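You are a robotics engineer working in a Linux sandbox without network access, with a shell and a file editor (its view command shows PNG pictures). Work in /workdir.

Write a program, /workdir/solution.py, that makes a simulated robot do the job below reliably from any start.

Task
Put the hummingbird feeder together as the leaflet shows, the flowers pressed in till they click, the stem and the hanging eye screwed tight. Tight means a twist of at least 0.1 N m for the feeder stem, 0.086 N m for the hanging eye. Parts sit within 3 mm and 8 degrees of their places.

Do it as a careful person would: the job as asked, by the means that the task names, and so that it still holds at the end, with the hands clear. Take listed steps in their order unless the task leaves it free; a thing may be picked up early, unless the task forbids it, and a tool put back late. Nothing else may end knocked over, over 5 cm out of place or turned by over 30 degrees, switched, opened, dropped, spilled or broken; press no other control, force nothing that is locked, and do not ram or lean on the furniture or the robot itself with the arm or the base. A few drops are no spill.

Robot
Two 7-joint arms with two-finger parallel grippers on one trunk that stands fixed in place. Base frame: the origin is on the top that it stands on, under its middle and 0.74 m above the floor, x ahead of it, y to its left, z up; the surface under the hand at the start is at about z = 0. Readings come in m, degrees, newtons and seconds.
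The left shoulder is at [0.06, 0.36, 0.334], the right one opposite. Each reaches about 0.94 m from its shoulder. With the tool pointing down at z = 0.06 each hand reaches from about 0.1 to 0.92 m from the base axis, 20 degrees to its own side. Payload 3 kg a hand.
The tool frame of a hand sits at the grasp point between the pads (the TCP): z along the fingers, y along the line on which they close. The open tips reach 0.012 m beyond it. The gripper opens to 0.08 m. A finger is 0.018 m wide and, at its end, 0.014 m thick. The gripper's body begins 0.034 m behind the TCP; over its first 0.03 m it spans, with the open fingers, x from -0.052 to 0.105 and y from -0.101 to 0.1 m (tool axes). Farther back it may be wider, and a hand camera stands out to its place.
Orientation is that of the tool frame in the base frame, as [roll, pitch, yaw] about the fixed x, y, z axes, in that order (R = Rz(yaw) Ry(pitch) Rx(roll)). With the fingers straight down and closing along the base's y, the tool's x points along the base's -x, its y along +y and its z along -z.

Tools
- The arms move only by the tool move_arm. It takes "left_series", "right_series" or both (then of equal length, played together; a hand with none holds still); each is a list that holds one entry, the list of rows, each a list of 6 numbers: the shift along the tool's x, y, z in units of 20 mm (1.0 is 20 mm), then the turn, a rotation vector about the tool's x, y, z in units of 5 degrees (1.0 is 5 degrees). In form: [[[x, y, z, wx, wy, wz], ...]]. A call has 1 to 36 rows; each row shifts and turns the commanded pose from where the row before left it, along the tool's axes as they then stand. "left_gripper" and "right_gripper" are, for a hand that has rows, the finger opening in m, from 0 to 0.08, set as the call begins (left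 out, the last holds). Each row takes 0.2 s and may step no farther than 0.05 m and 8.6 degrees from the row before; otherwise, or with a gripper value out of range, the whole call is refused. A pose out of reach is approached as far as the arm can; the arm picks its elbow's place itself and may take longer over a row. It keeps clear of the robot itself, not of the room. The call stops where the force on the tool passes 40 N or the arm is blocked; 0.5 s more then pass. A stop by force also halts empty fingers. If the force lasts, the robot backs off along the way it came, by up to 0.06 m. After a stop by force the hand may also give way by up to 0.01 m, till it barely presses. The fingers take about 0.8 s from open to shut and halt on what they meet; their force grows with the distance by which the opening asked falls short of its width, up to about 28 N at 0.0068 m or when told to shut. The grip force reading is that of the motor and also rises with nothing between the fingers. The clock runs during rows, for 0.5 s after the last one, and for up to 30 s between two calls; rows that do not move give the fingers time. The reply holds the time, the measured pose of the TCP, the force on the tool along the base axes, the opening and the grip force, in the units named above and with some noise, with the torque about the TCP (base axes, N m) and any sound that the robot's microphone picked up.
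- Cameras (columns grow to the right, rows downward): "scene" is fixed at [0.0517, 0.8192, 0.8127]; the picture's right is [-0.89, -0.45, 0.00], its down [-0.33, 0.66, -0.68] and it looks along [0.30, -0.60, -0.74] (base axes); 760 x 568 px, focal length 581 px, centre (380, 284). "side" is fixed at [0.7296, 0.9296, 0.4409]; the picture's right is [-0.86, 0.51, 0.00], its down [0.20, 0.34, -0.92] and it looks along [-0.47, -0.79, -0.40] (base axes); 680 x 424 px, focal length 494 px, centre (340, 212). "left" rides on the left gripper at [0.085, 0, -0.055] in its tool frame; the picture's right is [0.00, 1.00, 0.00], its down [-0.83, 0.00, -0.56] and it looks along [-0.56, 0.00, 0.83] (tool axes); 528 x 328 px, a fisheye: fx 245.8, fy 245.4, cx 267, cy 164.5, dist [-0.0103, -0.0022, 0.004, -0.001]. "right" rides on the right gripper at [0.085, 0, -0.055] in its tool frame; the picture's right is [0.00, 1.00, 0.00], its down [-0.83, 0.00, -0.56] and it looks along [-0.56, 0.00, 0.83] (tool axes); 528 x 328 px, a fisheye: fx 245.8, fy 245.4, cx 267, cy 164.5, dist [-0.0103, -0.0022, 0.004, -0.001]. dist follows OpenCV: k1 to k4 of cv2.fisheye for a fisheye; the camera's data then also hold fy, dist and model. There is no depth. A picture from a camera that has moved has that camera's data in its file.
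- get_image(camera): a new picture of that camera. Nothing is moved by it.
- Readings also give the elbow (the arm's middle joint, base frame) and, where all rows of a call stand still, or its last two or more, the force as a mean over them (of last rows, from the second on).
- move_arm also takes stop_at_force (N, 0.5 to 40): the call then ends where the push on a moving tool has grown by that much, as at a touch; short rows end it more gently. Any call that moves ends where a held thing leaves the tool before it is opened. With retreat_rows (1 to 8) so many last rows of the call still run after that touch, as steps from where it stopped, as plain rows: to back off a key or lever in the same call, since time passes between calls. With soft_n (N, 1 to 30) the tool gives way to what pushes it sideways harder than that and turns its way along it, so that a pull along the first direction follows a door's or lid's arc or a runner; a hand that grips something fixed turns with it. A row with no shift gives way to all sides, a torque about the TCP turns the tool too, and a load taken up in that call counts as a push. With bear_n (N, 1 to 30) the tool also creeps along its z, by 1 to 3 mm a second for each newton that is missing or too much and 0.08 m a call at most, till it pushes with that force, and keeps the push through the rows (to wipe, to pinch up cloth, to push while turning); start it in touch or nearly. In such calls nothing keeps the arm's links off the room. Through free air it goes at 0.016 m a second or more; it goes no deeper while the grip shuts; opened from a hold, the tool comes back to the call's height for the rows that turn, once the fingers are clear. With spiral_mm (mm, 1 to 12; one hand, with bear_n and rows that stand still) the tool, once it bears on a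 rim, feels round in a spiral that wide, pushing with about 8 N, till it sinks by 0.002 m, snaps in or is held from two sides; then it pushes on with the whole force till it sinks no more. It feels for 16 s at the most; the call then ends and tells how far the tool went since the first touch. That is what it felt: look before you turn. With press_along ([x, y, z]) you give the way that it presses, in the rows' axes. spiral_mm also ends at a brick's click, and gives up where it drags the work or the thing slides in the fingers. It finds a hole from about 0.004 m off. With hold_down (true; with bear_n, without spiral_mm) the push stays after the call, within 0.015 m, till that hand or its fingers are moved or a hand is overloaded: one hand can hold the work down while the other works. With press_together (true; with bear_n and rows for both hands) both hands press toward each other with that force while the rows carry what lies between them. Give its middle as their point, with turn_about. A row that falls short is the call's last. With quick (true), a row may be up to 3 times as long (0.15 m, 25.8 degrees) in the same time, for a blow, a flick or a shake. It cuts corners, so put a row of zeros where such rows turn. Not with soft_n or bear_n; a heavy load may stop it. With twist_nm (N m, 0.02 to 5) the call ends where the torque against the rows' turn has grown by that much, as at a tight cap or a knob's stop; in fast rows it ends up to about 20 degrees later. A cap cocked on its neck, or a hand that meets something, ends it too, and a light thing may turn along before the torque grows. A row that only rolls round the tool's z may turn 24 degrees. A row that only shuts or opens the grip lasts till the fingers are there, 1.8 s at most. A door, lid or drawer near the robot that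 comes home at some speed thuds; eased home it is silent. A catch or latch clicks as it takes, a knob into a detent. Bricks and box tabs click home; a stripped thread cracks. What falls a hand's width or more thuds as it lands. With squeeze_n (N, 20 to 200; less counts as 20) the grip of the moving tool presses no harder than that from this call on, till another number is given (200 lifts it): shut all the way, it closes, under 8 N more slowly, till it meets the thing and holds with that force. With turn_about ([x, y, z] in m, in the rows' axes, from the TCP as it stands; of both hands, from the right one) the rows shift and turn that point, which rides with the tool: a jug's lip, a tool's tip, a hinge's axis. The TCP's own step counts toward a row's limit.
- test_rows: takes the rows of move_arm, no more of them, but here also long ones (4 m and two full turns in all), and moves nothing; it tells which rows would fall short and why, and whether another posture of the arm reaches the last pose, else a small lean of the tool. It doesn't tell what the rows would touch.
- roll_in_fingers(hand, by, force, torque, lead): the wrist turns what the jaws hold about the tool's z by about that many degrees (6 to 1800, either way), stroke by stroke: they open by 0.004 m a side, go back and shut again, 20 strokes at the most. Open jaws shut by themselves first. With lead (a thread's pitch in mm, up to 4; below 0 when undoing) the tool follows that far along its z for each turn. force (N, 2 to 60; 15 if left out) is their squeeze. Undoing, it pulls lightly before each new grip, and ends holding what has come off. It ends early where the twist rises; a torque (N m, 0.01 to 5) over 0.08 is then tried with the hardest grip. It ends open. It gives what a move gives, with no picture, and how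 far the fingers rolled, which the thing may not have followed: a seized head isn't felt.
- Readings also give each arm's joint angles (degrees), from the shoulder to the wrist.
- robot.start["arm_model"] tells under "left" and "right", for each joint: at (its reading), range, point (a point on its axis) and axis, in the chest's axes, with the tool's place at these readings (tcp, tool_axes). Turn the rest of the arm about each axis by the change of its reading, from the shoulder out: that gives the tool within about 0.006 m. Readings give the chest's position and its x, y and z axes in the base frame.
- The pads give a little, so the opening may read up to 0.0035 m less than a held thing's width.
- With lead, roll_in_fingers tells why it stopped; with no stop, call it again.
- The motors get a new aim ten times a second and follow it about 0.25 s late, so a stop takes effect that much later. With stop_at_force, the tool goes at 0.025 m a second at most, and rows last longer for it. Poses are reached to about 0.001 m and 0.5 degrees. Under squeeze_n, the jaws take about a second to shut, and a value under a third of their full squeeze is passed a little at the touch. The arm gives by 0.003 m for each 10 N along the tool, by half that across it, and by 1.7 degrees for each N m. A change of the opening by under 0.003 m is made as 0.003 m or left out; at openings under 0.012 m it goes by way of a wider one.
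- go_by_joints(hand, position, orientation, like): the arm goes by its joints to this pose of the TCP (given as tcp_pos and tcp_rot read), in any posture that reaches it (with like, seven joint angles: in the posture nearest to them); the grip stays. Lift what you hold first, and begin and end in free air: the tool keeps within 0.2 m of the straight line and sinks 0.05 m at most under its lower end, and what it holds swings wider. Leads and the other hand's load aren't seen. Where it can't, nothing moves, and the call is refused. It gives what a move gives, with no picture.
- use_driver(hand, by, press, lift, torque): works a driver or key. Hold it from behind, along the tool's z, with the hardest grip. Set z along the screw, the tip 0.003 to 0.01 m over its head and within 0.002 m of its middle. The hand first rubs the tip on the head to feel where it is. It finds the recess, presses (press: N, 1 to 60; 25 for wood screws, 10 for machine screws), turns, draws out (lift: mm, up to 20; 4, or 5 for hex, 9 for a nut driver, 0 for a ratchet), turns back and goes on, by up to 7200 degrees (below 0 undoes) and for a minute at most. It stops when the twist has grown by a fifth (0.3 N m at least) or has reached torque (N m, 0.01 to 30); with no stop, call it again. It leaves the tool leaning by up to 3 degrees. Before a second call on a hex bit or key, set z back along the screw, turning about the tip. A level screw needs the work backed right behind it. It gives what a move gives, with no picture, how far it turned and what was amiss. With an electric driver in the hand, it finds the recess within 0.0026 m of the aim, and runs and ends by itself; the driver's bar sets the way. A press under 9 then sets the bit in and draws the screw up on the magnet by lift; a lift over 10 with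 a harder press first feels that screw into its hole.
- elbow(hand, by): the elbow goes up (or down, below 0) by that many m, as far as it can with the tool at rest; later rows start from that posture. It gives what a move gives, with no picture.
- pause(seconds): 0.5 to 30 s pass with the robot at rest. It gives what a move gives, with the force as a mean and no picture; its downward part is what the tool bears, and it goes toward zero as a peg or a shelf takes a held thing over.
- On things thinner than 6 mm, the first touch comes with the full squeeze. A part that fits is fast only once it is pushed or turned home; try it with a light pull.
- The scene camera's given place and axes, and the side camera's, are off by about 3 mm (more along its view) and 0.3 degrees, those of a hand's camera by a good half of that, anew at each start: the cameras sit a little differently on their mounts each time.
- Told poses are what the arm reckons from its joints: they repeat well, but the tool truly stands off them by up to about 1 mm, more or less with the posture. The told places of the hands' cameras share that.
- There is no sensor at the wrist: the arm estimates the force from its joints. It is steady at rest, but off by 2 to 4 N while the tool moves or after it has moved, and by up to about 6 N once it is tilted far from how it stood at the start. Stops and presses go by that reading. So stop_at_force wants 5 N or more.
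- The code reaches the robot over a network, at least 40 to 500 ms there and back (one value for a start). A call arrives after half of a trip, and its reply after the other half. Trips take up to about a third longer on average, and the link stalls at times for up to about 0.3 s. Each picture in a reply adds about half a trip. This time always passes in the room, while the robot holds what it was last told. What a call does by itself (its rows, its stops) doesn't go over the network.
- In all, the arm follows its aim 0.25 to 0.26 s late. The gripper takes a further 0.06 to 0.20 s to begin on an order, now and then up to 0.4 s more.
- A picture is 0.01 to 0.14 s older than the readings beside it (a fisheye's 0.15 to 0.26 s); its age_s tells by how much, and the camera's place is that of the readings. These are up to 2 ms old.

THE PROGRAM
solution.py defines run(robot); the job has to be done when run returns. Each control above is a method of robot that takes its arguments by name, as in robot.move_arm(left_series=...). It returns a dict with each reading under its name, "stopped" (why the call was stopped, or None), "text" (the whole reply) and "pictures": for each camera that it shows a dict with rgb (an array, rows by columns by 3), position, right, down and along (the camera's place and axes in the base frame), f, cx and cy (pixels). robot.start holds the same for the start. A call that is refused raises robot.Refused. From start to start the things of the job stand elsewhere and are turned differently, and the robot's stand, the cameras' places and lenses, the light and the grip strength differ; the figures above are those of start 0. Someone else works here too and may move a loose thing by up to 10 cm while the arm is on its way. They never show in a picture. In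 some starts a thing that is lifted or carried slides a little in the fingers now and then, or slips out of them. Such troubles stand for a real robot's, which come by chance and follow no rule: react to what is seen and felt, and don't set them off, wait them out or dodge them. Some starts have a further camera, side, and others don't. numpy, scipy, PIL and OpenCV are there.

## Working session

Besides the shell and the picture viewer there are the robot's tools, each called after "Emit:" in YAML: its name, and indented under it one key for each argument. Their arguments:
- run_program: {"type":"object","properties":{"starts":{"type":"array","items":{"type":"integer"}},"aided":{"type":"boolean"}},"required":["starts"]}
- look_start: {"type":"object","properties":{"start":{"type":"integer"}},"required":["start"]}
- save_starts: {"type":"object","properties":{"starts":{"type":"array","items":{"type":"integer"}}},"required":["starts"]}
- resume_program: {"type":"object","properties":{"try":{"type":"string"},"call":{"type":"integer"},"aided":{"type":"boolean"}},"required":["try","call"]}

Start 0 reads:
t: 0.0
left_tcp_pos: [0.456, 0.325, 0.3413]
left_tcp_rot: [180.0, 0.1, 179.9]
left_ft_force: [0.0, 0.0, 0.0]
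left_wrist_torque: [0.0, 0.0, 0.0]
left_finger_gap: 0.0801
left_gripper_force: 0.0
left_joint angles: [3.6, -26.9, 1.4, 144.5, 0.7, 62.3, 4.4]
left_elbow: [-0.0091, 0.3622, 0.6529]
right_tcp_pos: [0.5221, -0.1175, 0.3438]
right_tcp_rot: [-180.0, 0.0, 179.9]
right_ft_force: [0.0, 0.0, 0.0]
right_wrist_torque: [0.0, 0.0, 0.0]
right_finger_gap: 0.0801
right_gripper_force: 0.2
right_joint angles: [22.1, -4.9, 5.5, 122.6, 0.6, 62.3, 27.4]
right_elbow: [0.108, -0.332, 0.6561]
chest position: [0.0001, 0.0001, 0.334]
chest axes: [[1.0, 0.0004, 0.0], [-0.0004, 1.0, 0.0], [0.0, 0.0, 1.0]]
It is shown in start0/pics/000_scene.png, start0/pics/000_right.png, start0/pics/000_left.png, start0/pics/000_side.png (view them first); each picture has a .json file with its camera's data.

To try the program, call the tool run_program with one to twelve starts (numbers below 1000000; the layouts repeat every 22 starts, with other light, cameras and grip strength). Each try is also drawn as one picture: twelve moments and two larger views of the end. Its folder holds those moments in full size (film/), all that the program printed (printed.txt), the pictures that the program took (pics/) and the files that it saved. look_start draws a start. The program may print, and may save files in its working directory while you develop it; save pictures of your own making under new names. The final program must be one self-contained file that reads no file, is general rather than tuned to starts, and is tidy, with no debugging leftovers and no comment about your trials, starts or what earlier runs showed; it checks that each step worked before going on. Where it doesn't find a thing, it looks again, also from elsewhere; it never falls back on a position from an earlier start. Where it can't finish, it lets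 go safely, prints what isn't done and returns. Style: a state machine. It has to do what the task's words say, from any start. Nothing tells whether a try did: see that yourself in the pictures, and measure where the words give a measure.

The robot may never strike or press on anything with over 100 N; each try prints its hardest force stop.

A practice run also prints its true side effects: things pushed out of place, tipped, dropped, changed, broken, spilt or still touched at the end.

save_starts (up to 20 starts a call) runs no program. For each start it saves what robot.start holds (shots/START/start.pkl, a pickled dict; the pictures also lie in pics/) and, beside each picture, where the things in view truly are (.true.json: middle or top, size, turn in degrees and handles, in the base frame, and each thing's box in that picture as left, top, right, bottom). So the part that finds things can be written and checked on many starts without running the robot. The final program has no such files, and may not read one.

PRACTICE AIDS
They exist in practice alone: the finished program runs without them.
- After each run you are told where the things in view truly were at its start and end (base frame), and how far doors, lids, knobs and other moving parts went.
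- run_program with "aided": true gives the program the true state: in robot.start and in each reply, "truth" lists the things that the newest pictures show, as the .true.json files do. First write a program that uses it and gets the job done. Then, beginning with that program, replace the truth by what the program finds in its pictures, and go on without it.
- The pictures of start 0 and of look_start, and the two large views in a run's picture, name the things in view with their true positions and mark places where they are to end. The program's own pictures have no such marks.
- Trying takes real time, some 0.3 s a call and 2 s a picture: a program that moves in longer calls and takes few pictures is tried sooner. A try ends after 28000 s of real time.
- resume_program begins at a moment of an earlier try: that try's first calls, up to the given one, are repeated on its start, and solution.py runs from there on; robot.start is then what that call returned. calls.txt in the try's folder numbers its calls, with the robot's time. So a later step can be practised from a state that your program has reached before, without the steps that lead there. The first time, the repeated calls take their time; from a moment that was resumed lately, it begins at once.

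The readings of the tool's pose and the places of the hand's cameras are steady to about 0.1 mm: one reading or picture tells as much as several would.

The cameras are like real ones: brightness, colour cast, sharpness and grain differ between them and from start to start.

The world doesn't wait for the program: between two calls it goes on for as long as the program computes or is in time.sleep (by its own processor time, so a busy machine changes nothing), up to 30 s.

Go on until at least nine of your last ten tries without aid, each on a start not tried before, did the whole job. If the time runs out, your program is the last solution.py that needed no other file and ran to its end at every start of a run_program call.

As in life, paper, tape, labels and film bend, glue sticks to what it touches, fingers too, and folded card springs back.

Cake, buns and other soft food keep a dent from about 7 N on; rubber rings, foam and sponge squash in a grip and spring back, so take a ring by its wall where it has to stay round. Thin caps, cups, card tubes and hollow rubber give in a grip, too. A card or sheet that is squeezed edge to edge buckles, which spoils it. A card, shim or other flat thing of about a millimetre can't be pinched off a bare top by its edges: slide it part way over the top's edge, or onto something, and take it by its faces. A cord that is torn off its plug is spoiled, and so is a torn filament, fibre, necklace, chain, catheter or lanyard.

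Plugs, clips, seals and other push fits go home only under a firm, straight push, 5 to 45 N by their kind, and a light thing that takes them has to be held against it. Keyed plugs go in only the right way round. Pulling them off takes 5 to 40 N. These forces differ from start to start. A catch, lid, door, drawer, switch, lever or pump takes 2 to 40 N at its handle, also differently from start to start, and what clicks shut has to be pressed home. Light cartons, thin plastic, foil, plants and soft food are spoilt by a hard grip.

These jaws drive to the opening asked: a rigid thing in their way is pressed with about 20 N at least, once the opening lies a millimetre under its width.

```bash
cd /workdir; ls -laR . | head -50; for f in start0/pics/*.json; do echo $f; cat $f; echo; done; nproc; free -g; python3 -V; pip list 2>/dev/null
```

```text
.:
total 16
drwxr-xr-x  4 agent agent 4096 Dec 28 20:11 .
drwxr-xr-x 22 root  root  4096 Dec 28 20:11 ..
drwxr-xr-x  2 agent agent 4096 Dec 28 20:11 pics
drwxr-xr-x  3 agent agent 4096 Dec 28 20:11 start0

./pics:
total 8
drwxr-xr-x 2 agent agent 4096 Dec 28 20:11 .
drwxr-xr-x 4 agent agent 4096 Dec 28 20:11 ..

./start0:
total 12
drwxr-xr-x 3 agent agent 4096 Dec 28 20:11 .
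drwxr-xr-x 4 agent agent 4096 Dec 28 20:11 ..
drwxr-xr-x 2 agent agent 4096 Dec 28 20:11 pics

./start0/pics:
total 1604
drwxr-xr-x 2 agent agent   4096 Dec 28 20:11 .
drwxr-xr-x 3 agent agent   4096 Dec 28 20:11 ..
-rw-r--r-- 1 agent agent    270 Jan  1  1970 000_left.json
-rw-r--r-- 1 agent agent 242529 Jan  1  1970 000_left.png
-rw-r--r-- 1 agent agent    272 Jan  1  1970 000_right.json
-rw-r--r-- 1 agent agent 260749 Jan  1  1970 000_right.png
-rw-r--r-- 1 agent agent    199 Jan  1  1970 000_scene.json
-rw-r--r-- 1 agent agent 636263 Jan  1  1970 000_scene.png
-rw-r--r-- 1 agent agent    196 Jan  1  1970 000_side.json
-rw-r--r-- 1 agent agent 470124 Jan  1  1970 000_side.png
start0/pics/000_left.json
{"position": [0.3711, 0.3258, 0.3967], "right": [0.0011, 1.0, 0.0003], "down": [0.8259, -0.001, 0.5639], "along": [0.5639, -0.0004, -0.8259], "f": 245.8, "cx": 267.0, "cy": 164.5, "fy": 245.4, "dist": [-0.0103, -0.0022, 0.004, -0.001], "model": "fisheye", "age_s": 0.25}
start0/pics/000_right.json
{"position": [0.4372, -0.1165, 0.3983], "right": [0.0014, 1.0, 0.0006], "down": [0.8264, -0.0015, 0.5631], "along": [0.5631, -0.0002, -0.8264], "f": 245.8, "cx": 267.0, "cy": 164.5, "fy": 245.4, "dist": [-0.0103, -0.0022, 0.004, -0.001], "model": "fisheye", "age_s": 0.19}
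start0/pics/000_scene.json
{"position": [0.0517, 0.8192, 0.8127], "right": [-0.8948, -0.4464, 0.0], "down": [-0.3291, 0.6597, -0.6757], "along": [0.3016, -0.6046, -0.7372], "f": 581.0, "cx": 380.0, "cy": 284.0, "age_s": 0.062}
start0/pics/000_side.json
{"position": [0.7296, 0.9296, 0.4409], "right": [-0.8618, 0.5073, 0.0], "down": [0.2025, 0.344, -0.9169], "along": [-0.4651, -0.7901, -0.3992], "f": 494.0, "cx": 340.0, "cy": 212.0, "age_s": 0.09}
2
               total        used        free      shared  buff/cache   available
Mem:               3           0           3           0           0           3
Swap:              0           0           0
Python 3.13.15
```

View /workdir/start0/pics/000_scene.png

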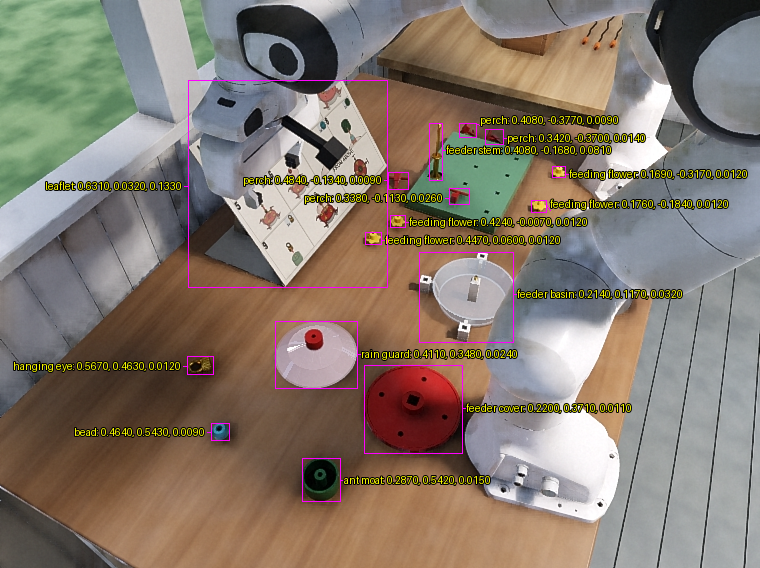

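View /workdir/start0/pics/000_right.png

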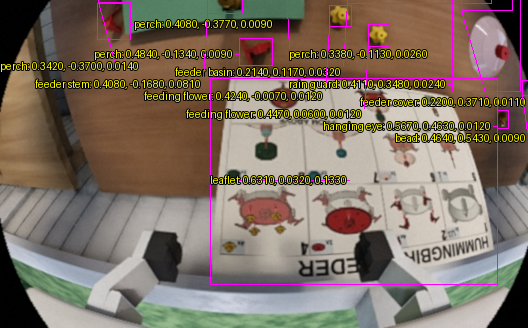

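View /workdir/start0/pics/000_left.png

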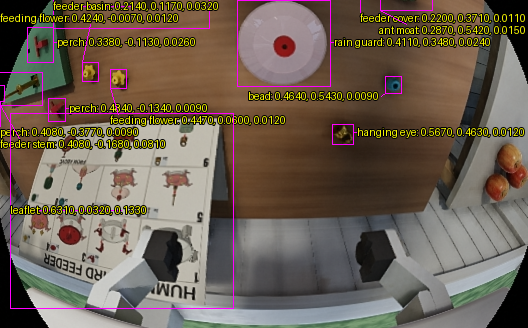

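View /workdir/start0/pics/000_side.png

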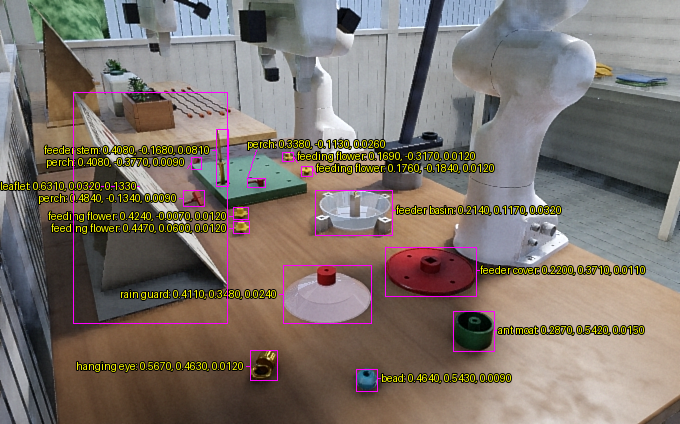

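Emit:
save_starts:
  starts: [0,1,2,3,4,5,6,7,8,9,10,11,12,13,14,15,16,17,18,19]

```text
shots/0: start.pkl, pics/000_scene.true.json, pics/000_right.true.json, pics/000_left.true.json, pics/000_side.true.json
shots/1: start.pkl, pics/000_scene.true.json, pics/000_right.true.json, pics/000_left.true.json, pics/000_side.true.json
shots/2: start.pkl, pics/000_scene.true.json, pics/000_right.true.json, pics/000_left.true.json, pics/000_side.true.json
shots/3: start.pkl, pics/000_scene.true.json, pics/000_right.true.json, pics/000_left.true.json, pics/000_side.true.json
shots/4: start.pkl, pics/000_scene.true.json, pics/000_right.true.json, pics/000_left.true.json, pics/000_side.true.json
shots/5: start.pkl, pics/000_scene.true.json, pics/000_right.true.json, pics/000_left.true.json, pics/000_side.true.json
shots/6: start.pkl, pics/000_scene.true.json, pics/000_right.true.json, pics/000_left.true.json, pics/000_side.true.json
shots/7: start.pkl, pics/000_scene.true.json, pics/000_right.true.json, pics/000_left.true.json, pics/000_side.true.json
shots/8: start.pkl, pics/000_scene.true.json, pics/000_right.true.json, pics/000_left.true.json, pics/000_side.true.json
shots/9: start.pkl, pics/000_scene.true.json, pics/000_right.true.json, pics/000_left.true.json, pics/000_side.true.json
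shots/10: start.pkl, pics/000_scene.true.json, pics/000_right.true.json, pics/000_left.true.json, pics/000_side.true.json
shots/11: start.pkl, pics/000_scene.true.json, pics/000_right.true.json, pics/000_left.true.json, pics/000_side.true.json
shots/12: start.pkl, pics/000_scene.true.json, pics/000_right.true.json, pics/000_left.true.json, pics/000_side.true.json
shots/13: start.pkl, pics/000_scene.true.json, pics/000_right.true.json, pics/000_left.true.json, pics/000_side.true.json
shots/14: start.pkl, pics/000_scene.true.json, pics/000_right.true.json, pics/000_left.true.json, pics/000_side.true.json
shots/15: start.pkl, pics/000_scene.true.json, pics/000_right.true.json, pics/000_left.true.json, pics/000_side.true.json
shots/16: start.pkl, pics/000_scene.true.json, pics/000_right.true.json, pics/000_left.true.json, pics/000_side.true.json
shots/17: start.pkl, pics/000_scene.true.json, pics/000_right.true.json, pics/000_left.true.json, pics/000_side.true.json
shots/18: start.pkl, pics/000_scene.true.json, pics/000_right.true.json, pics/000_left.true.json, pics/000_side.true.json
shots/19: start.pkl, pics/000_scene.true.json, pics/000_right.true.json, pics/000_left.true.json, pics/000_side.true.json
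```

Emit:
save_starts:
  starts: [20,21,22,23,24,25,26,27,28,29,30,31,32,33,34,35,36,37,38,39]

```text
shots/20: start.pkl, pics/000_scene.true.json, pics/000_right.true.json, pics/000_left.true.json, pics/000_side.true.json
shots/21: start.pkl, pics/000_scene.true.json, pics/000_right.true.json, pics/000_left.true.json, pics/000_side.true.json
shots/22: start.pkl, pics/000_scene.true.json, pics/000_right.true.json, pics/000_left.true.json, pics/000_side.true.json
shots/23: start.pkl, pics/000_scene.true.json, pics/000_right.true.json, pics/000_left.true.json, pics/000_side.true.json
shots/24: start.pkl, pics/000_scene.true.json, pics/000_right.true.json, pics/000_left.true.json, pics/000_side.true.json
shots/25: start.pkl, pics/000_scene.true.json, pics/000_right.true.json, pics/000_left.true.json, pics/000_side.true.json
shots/26: start.pkl, pics/000_scene.true.json, pics/000_right.true.json, pics/000_left.true.json, pics/000_side.true.json
shots/27: start.pkl, pics/000_scene.true.json, pics/000_right.true.json, pics/000_left.true.json, pics/000_side.true.json
shots/28: start.pkl, pics/000_scene.true.json, pics/000_right.true.json, pics/000_left.true.json, pics/000_side.true.json
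shots/29: start.pkl, pics/000_scene.true.json, pics/000_right.true.json, pics/000_left.true.json, pics/000_side.true.json
shots/30: start.pkl, pics/000_scene.true.json, pics/000_right.true.json, pics/000_left.true.json, pics/000_side.true.json
shots/31: start.pkl, pics/000_scene.true.json, pics/000_right.true.json, pics/000_left.true.json, pics/000_side.true.json
shots/32: start.pkl, pics/000_scene.true.json, pics/000_right.true.json, pics/000_left.true.json, pics/000_side.true.json
shots/33: start.pkl, pics/000_scene.true.json, pics/000_right.true.json, pics/000_left.true.json, pics/000_side.true.json
shots/34: start.pkl, pics/000_scene.true.json, pics/000_right.true.json, pics/000_left.true.json, pics/000_side.true.json
shots/35: start.pkl, pics/000_scene.true.json, pics/000_right.true.json, pics/000_left.true.json, pics/000_side.true.json
shots/36: start.pkl, pics/000_scene.true.json, pics/000_right.true.json, pics/000_left.true.json, pics/000_side.true.json
shots/37: start.pkl, pics/000_scene.true.json, pics/000_right.true.json, pics/000_left.true.json, pics/000_side.true.json
shots/38: start.pkl, pics/000_scene.true.json, pics/000_right.true.json, pics/000_left.true.json, pics/000_side.true.json
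shots/39: start.pkl, pics/000_scene.true.json, pics/000_right.true.json, pics/000_left.true.json, pics/000_side.true.json
```

```bash
cd /workdir; ls -R shots/0; cat shots/0/pics/000_scene.true.json; python3 -c "
import pickle
s=pickle.load(open('shots/0/start.pkl','rb'))
for k,v in s.items():
    if k=='pictures':
        for c,p in v.items(): print(c,{a:(b if a!='rgb' else b.shape) for a,b in p.items()})
    else: print(k,repr(v))
"; python3 -c "
import cv2,scipy,numpy,PIL;print(cv2.__version__,scipy.__version__,numpy.__version__,PIL.__version__)"; python3 -c "import matplotlib"; python3 -c "import sklearn"; python3 -c "import torch"; which gcc g++ cc
```

```text
shots/0:
pics
start.pkl

shots/0/pics:
000_left.json
000_left.png
000_left.true.json
000_right.json
000_right.png
000_right.true.json
000_scene.json
000_scene.png
000_scene.true.json
000_side.json
000_side.png
000_side.true.json
{"time_s": 0.0, "things": [{"name": "feeder basin", "centre": [0.214, 0.117, 0.032], "size": [0.198, 0.198, 0.064], "yaw": -170.0, "tilt": 0, "foot_top_z": [0.0, 0.064], "box": [419, 252, 513, 342]}, {"name": "feeder cover", "centre": [0.22, 0.371, 0.011], "size": [0.153, 0.153, 0.022], "yaw": -176.0, "tilt": 0, "foot_top_z": [0.0, 0.022], "box": [364, 365, 462, 453]}, {"name": "perch", "centre": [0.338, -0.113, 0.026], "size": [0.04, 0.044, 0.036], "yaw": -90.0, "tilt": 3, "foot_top_z": [0.007, 0.045], "box": [449, 188, 469, 204]}, {"name": "perch", "centre": [0.484, -0.134, 0.009], "size": [0.04, 0.044, 0.036], "yaw": -71.0, "tilt": 36, "foot_top_z": [-0.017, 0.035], "box": [388, 172, 408, 189]}, {"name": "perch", "centre": [0.408, -0.377, 0.009], "size": [0.04, 0.044, 0.036], "yaw": -153.0, "tilt": 36, "foot_top_z": [-0.017, 0.035], "box": [459, 123, 476, 137]}, {"name": "perch",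 "centre": [0.342, -0.37, 0.014], "size": [0.04, 0.044, 0.036], "yaw": 53.0, "tilt": 90, "foot_top_z": [-0.014, 0.042], "box": [485, 129, 503, 144]}, {"name": "rain guard", "centre": [0.411, 0.348, 0.024], "size": [0.14, 0.14, 0.048], "yaw": -76.0, "tilt": 0, "foot_top_z": [0.0, 0.048], "box": [275, 321, 357, 388]}, {"name": "bead", "centre": [0.464, 0.543, 0.009], "size": [0.025, 0.025, 0.018], "yaw": 73.0, "tilt": 0, "foot_top_z": [0.0, 0.018], "box": [211, 423, 229, 440]}, {"name": "ant moat", "centre": [0.287, 0.542, 0.015], "size": [0.052, 0.049, 0.03], "yaw": -139.0, "tilt": 0, "foot_top_z": [0.0, 0.03], "box": [302, 458, 340, 501]}, {"name": "feeding flower", "centre": [0.447, 0.06, 0.012], "size": [0.03, 0.03, 0.024], "yaw": 130.0, "tilt": 0, "foot_top_z": [0.0, 0.024], "box": [365, 232, 381, 244]}, {"name": "feeding flower", "centre": [0.176, -0.184, 0.012], "size": [0.03, 0.03, 0.024], "yaw": 155.0, "tilt": 180, "foot_top_z": [0.0, 0.024], "box": [531, 200, 546, 212]}, {"name": "feeding flower", "centre": [0.169, -0.317, 0.012], "size": [0.03, 0.03, 0.024], "yaw": -168.0, "tilt": 0, "foot_top_z": [0.0, 0.024], "box": [552, 166, 565, 177]}, {"name": "feeding flower", "centre": [0.424, -0.007, 0.012], "size": [0.03, 0.03, 0.024], "yaw": -10.0, "tilt": 0, "foot_top_z": [0.0, 0.024], "box": [390, 215, 405, 227]}, {"name": "feeder stem", "centre": [0.408, -0.168, 0.081], "size": [0.026, 0.026, 0.15], "yaw": -90.0, "tilt": 0, "foot_top_z": [0.006, 0.156], "box": [429, 123, 442, 180]}, {"name": "hanging eye", "centre": [0.567, 0.463, 0.012], "size": [0.03, 0.024, 0.039], "yaw": 135.0, "tilt": 91, "foot_top_z": [0.0, 0.024], "box": [187, 356, 213, 374]}, {"name": "leaflet", "centre": [0.631, 0.032, 0.133], "size": [0.42, 0.193, 0.265], "yaw": -91.0, "tilt": 0, "foot_top_z":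 [0.0, 0.265], "box": [188, 80, 387, 287]}]}stopped None
text 't: 0.0\nleft_tcp_pos: [0.456, 0.325, 0.3413]\nleft_tcp_rot: [180.0, 0.1, 179.9]\nleft_ft_force: [0.0, 0.0, 0.0]\nleft_wrist_torque: [0.0, 0.0, 0.0]\nleft_finger_gap: 0.0801\nleft_gripper_force: 0.0\nleft_joint angles: [3.6, -26.9, 1.4, 144.5, 0.7, 62.3, 4.4]\nleft_elbow: [-0.0091, 0.3622, 0.6529]\nright_tcp_pos: [0.5221, -0.1175, 0.3438]\nright_tcp_rot: [-180.0, 0.0, 179.9]\nright_ft_force: [0.0, 0.0, 0.0]\nright_wrist_torque: [0.0, 0.0, 0.0]\nright_finger_gap: 0.0801\nright_gripper_force: 0.2\nright_joint angles: [22.1, -4.9, 5.5, 122.6, 0.6, 62.3, 27.4]\nright_elbow: [0.108, -0.332, 0.6561]\nchest position: [0.0001, 0.0001, 0.334]\nchest axes: [[1.0, 0.0004, 0.0], [-0.0004, 1.0, 0.0], [0.0, 0.0, 1.0]]'
t 0.0
left_tcp_pos [0.456, 0.325, 0.3413]
left_tcp_rot [180.0, 0.1, 179.9]
left_ft_force [0.0, 0.0, 0.0]
left_wrist_torque [0.0, 0.0, 0.0]
left_finger_gap 0.0801
left_gripper_force 0.0
left_joint angles [3.6, -26.9, 1.4, 144.5, 0.7, 62.3, 4.4]
left_elbow [-0.0091, 0.3622, 0.6529]
right_tcp_pos [0.5221, -0.1175, 0.3438]
right_tcp_rot [-180.0, 0.0, 179.9]
right_ft_force [0.0, 0.0, 0.0]
right_wrist_torque [0.0, 0.0, 0.0]
right_finger_gap 0.0801
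right_gripper_force 0.2
right_joint angles [22.1, -4.9, 5.5, 122.6, 0.6, 62.3, 27.4]
right_elbow [0.108, -0.332, 0.6561]
chest position [0.0001, 0.0001, 0.334]
chest axes [[1.0, 0.0004, 0.0], [-0.0004, 1.0, 0.0], [0.0, 0.0, 1.0]]
scene {'position': array([0.0517, 0.8192, 0.8127]), 'right': array([-0.8948, -0.4464,  0.    ]), 'down': array([-0.3291,  0.6597, -0.6757]), 'along': array([ 0.3016, -0.6046, -0.7372]), 'f': 581.0, 'cx': 380.0, 'cy': 284.0, 'age_s': 0.062, 'rgb': (568, 760, 3)}
right {'position': array([ 0.4372, -0.1165,  0.3983]), 'right': array([1.4e-03, 1.0e+00, 6.0e-04]), 'down': array([ 0.8264, -0.0015,  0.5631]), 'along': array([ 5.631e-01, -2.000e-04, -8.264e-01]), 'f': 245.8, 'cx': 267.0, 'cy': 164.5, 'fy': 245.4, 'dist': array([-0.0103, -0.0022,  0.004 , -0.001 ]), 'model': 'fisheye', 'age_s': 0.19, 'rgb': (328, 528, 3)}
left {'position': array([0.3711, 0.3258, 0.3967]), 'right': array([1.1e-03, 1.0e+00, 3.0e-04]), 'down': array([ 0.8259, -0.001 ,  0.5639]), 'along': array([ 5.639e-01, -4.000e-04, -8.259e-01]), 'f': 245.8, 'cx': 267.0, 'cy': 164.5, 'fy': 245.4, 'dist': array([-0.0103, -0.0022,  0.004 , -0.001 ]), 'model': 'fisheye', 'age_s': 0.25, 'rgb': (328, 528, 3)}
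side {'position': array([0.7296, 0.9296, 0.4409]), 'right': array([-0.8618,  0.5073,  0.    ]), 'down': array([ 0.2025,  0.344 , -0.9169]), 'along': array([-0.4651, -0.7901, -0.3992]), 'f': 494.0, 'cx': 340.0, 'cy': 212.0, 'age_s': 0.09, 'rgb': (424, 680, 3)}
arm_model {'left': {'at': [3.59, -26.85, 1.36, 144.46, 0.66, 62.31, 4.43], 'range': [[-164.0, 164.0], [-99.0, 99.0], [-164.0, 164.0], [6.0, 174.0], [-164.0, 164.0], [-33.0, 179.0], [-209.0, 119.0]], 'point': [[0.06, 0.36, 0.0], [0.06, 0.36, 0.0], [-0.0825, 0.3689, 0.282], [-0.0092, 0.3624, 0.3192], [0.3681, 0.3318, 0.2143], [0.3681, 0.3318, 0.2143], [0.456, 0.3249, 0.1075]], 'axis': [[0.0, 0.0, -1.0], [0.0627, 0.998, 0.0], [0.4508, -0.0283, -0.8922], [0.0838, 0.9964, 0.0107], [-0.8834, 0.0693, 0.4635], [0.0786, 0.9969, 0.0006], [-0.0014, -0.0005, 1.0]], 'slides': [False, False, False, False, False, False, False], 'tcp': [0.4561, 0.3249, 0.0075], 'tool_axes': [[-1.0, 0.0013, -0.0014], [0.0013, 1.0, 0.0005], [0.0014, 0.0005, -1.0]]}, 'right': {'at': [22.05, -4.92, 5.49, 122.55, 0.56, 62.3, 27.36], 'range': [[-164.0, 164.0], [-99.0, 99.0], [-164.0, 164.0], [6.0, 174.0], [-164.0, 164.0], [-33.0, 179.0], [-209.0, 119.0]], 'point': [[0.06, -0.36, 0.0], [0.06, -0.36, 0.0], [0.0349, -0.3702, 0.3149], [0.1078, -0.3321, 0.3219], [0.4438, -0.158, 0.2167], [0.4438, -0.158, 0.2167], [0.522, -0.1177, 0.1098]], 'axis': [[0.0, 0.0, 1.0], [-0.3755, 0.9268, 0.0], [-0.0794, -0.0322, 0.9963], [-0.462, 0.8868, -0.0082], [0.7873, 0.4059, -0.4642], [-0.4581, 0.8889, 0.0004], [0.0004, 0.0006, -1.0]], 'slides': [False, False, False, False, False, False, False], 'tcp': [0.5221, -0.1176, 0.0098], 'tool_axes': [[-1.0, 0.0017, -0.0004], [0.0017, 1.0, 0.0006], [0.0004, 0.0006, -1.0]]}}
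4.12.0 1.16.1 2.3.5 12.3.0Traceback (most recent call last):
  File "<string>", line 1, in <module>
    import matplotlib
ModuleNotFoundError: No module named 'matplotlib'
Traceback (most recent call last):
  File "<string>", line 1, in <module>
    import sklearn
ModuleNotFoundError: No module named 'sklearn'
Traceback (most recent call last):
  File "<string>", line 1, in <module>
    import torch
ModuleNotFoundError: No module named 'torch'
which: no gcc in (/usr/local/sbin:/usr/local/bin:/usr/sbin:/usr/bin:/sbin:/bin)
which: no g++ in (/usr/local/sbin:/usr/local/bin:/usr/sbin:/usr/bin:/sbin:/bin)
which: no cc in (/usr/local/sbin:/usr/local/bin:/usr/sbin:/usr/bin:/sbin:/bin)
```

```bash
cd /workdir; mkdir -p tmp; cat > tmp/mont.py <<'E'
import pickle, numpy as np, cv2
from PIL import Image
for g in range(4):
    ims=[]
    for s in range(g*6,g*6+6):
        st=pickle.load(open(f'shots/{s}/start.pkl','rb'))
        im=st['pictures']['scene']['rgb'].copy()
        print(s,im.shape,list(st['pictures']),st['pictures']['scene']['position'],st['pictures']['scene']['f'],st['left_tcp_pos'],st['right_tcp_pos'],st['chest position'])
        im=cv2.resize(im,(660,494),interpolation=cv2.INTER_AREA)
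        cv2.putText(im,str(s),(5,25),0,1,(255,255,0),2)
        ims.append(im)
    Image.fromarray(np.vstack([np.hstack(ims[:3]),np.hstack(ims[3:])])).save(f'tmp/m{g}.png')
E
python3 tmp/mont.py
```

```text
0 (568, 760, 3) ['scene', 'right', 'left', 'side'] [0.0517 0.8192 0.8127] 581.0 [0.456, 0.325, 0.3413] [0.5221, -0.1175, 0.3438] [0.0001, 0.0001, 0.334]
1 (568, 760, 3) ['scene', 'right', 'left', 'side'] [0.1671 1.0527 0.6715] 661.1 [0.3732, 0.4224, 0.2994] [0.5696, -0.0804, 0.2841] [0.0002, 0.0001, 0.3341]
2 (568, 760, 3) ['scene', 'right', 'left', 'side'] [0.4026 0.7035 0.8857] 573.5 [0.6096, -0.0004, 0.3095] [0.5155, -0.433, 0.3083] [-0.0, -0.0001, 0.3339]
3 (568, 760, 3) ['scene', 'right', 'left', 'side'] [0.4875 0.9645 0.7431] 587.3 [0.5344, 0.2338, 0.2561] [0.5363, -0.284, 0.3029] [0.0001, 0.0, 0.3339]
4 (568, 760, 3) ['scene', 'right', 'left', 'side'] [0.1337 0.8832 0.9175] 530.5 [0.5279, 0.3193, 0.3361] [0.6015, -0.1579, 0.2907] [0.0001, 0.0, 0.3341]
5 (568, 760, 3) ['scene', 'right', 'left', 'side'] [ 0.3205 -0.6631  0.8549] 649.1 [0.517, 0.3137, 0.2613] [0.6328, -0.1781, 0.3287] [-0.0, 0.0, 0.3339]
6 (568, 760, 3) ['scene', 'right', 'left', 'side'] [0.1613 1.2621 1.0768] 681.0 [0.5752, 0.3672, 0.2597] [0.6367, -0.1762, 0.3435] [-0.0001, -0.0002, 0.3338]
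7 (568, 760, 3) ['scene', 'right', 'left', 'side'] [ 0.1269 -0.6361  0.7328] 649.7 [0.4806, 0.3824, 0.3428] [0.5466, -0.0585, 0.3467] [0.0001, 0.0001, 0.3339]
8 (568, 760, 3) ['scene', 'right', 'left', 'side'] [0.3602 0.7761 0.7123] 606.4 [0.4839, 0.0293, 0.3312] [0.5344, -0.4397, 0.2981] [-0.0001, -0.0001, 0.3339]
9 (568, 760, 3) ['scene', 'right', 'left', 'side'] [0.0839 0.8772 0.8579] 635.5 [0.5093, 0.4421, 0.2768] [0.5275, -0.0238, 0.3474] [0.0, 0.0001, 0.3338]
10 (568, 760, 3) ['scene', 'right', 'left', 'side'] [ 1.1633 -0.6302  1.1563] 780.3 [0.6539, 0.0864, 0.2678] [0.3973, -0.3607, 0.3045] [0.0001, 0.0, 0.334]
11 (568, 760, 3) ['scene', 'right', 'left', 'side'] [-0.2822 -1.1163  0.9601] 780.3 [0.5574, -0.0491, 0.3381] [0.3918, -0.5456, 0.3054] [-0.0, 0.0001, 0.3339]
12 (568, 760, 3) ['scene', 'right', 'left', 'side'] [ 0.6431 -0.9823  0.8451] 641.3 [0.5352, -0.0161, 0.3073] [0.069, -0.7798, 0.2967] [-0.0001, 0.0001, 0.3341]
13 (568, 760, 3) ['scene', 'right', 'left', 'side'] [0.4463 0.8744 0.6817] 583.6 [0.5556, 0.0673, 0.2573] [0.4397, -0.3284, 0.2884] [-0.0001, 0.0, 0.334]
14 (568, 760, 3) ['scene', 'right', 'left', 'side'] [0.2232 0.6894 0.7648] 624.7 [0.5708, 0.0228, 0.2848] [0.4508, -0.3215, 0.2448] [-0.0, 0.0001, 0.334]
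15 (568, 760, 3) ['scene', 'right', 'left', 'side'] [-0.0965  0.0143  0.895 ] 327.5 [0.5383, 0.4021, 0.3003] [0.6431, -0.0443, 0.2846] [0.0001, 0.0002, 0.334]
16 (568, 760, 3) ['scene', 'right', 'left', 'side'] [0.9711 0.5546 0.8319] 606.2 [0.4578, 0.3839, 0.3344] [0.5807, -0.0658, 0.3104] [-0.0002, 0.0, 0.3342]
17 (568, 760, 3) ['scene', 'right', 'left', 'side'] [ 0.4748 -0.7972  1.2598] 725.5 [0.5166, 0.1761, 0.3063] [0.5505, -0.3327, 0.3522] [0.0001, -0.0, 0.3339]
18 (568, 760, 3) ['scene', 'right', 'left', 'side'] [-0.0208 -1.1057  1.2098] 780.3 [0.5484, -0.0886, 0.263] [0.4541, -0.4672, 0.3269] [-0.0001, -0.0, 0.3339]
19 (568, 760, 3) ['scene', 'right', 'left', 'side'] [0.5783 1.072  0.9809] 780.3 [0.6627, 0.0771, 0.2467] [0.4554, -0.3167, 0.3224] [0.0, -0.0001, 0.334]
20 (568, 760, 3) ['scene', 'right', 'left', 'side'] [0.1878 1.0768 0.7569] 522.7 [0.5647, 0.3082, 0.261] [0.5975, -0.2544, 0.2771] [-0.0001, -0.0001, 0.3341]
21 (568, 760, 3) ['scene', 'right', 'left', 'side'] [0.8959 0.6645 0.8559] 561.0 [0.4481, 0.4655, 0.3063] [0.5935, 0.039, 0.3036] [0.0002, -0.0, 0.3339]
22 (568, 760, 3) ['scene', 'right', 'left', 'side'] [-0.0987  0.011   0.8924] 363.3 [0.4865, 0.3136, 0.3297] [0.5646, -0.0701, 0.3176] [0.0002, -0.0001, 0.3342]
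23 (568, 760, 3) ['scene', 'right', 'left', 'side'] [0.0781 0.9618 0.7825] 651.7 [0.5055, 0.4364, 0.3044] [0.6119, 0.0259, 0.3489] [-0.0001, -0.0, 0.3338]
```

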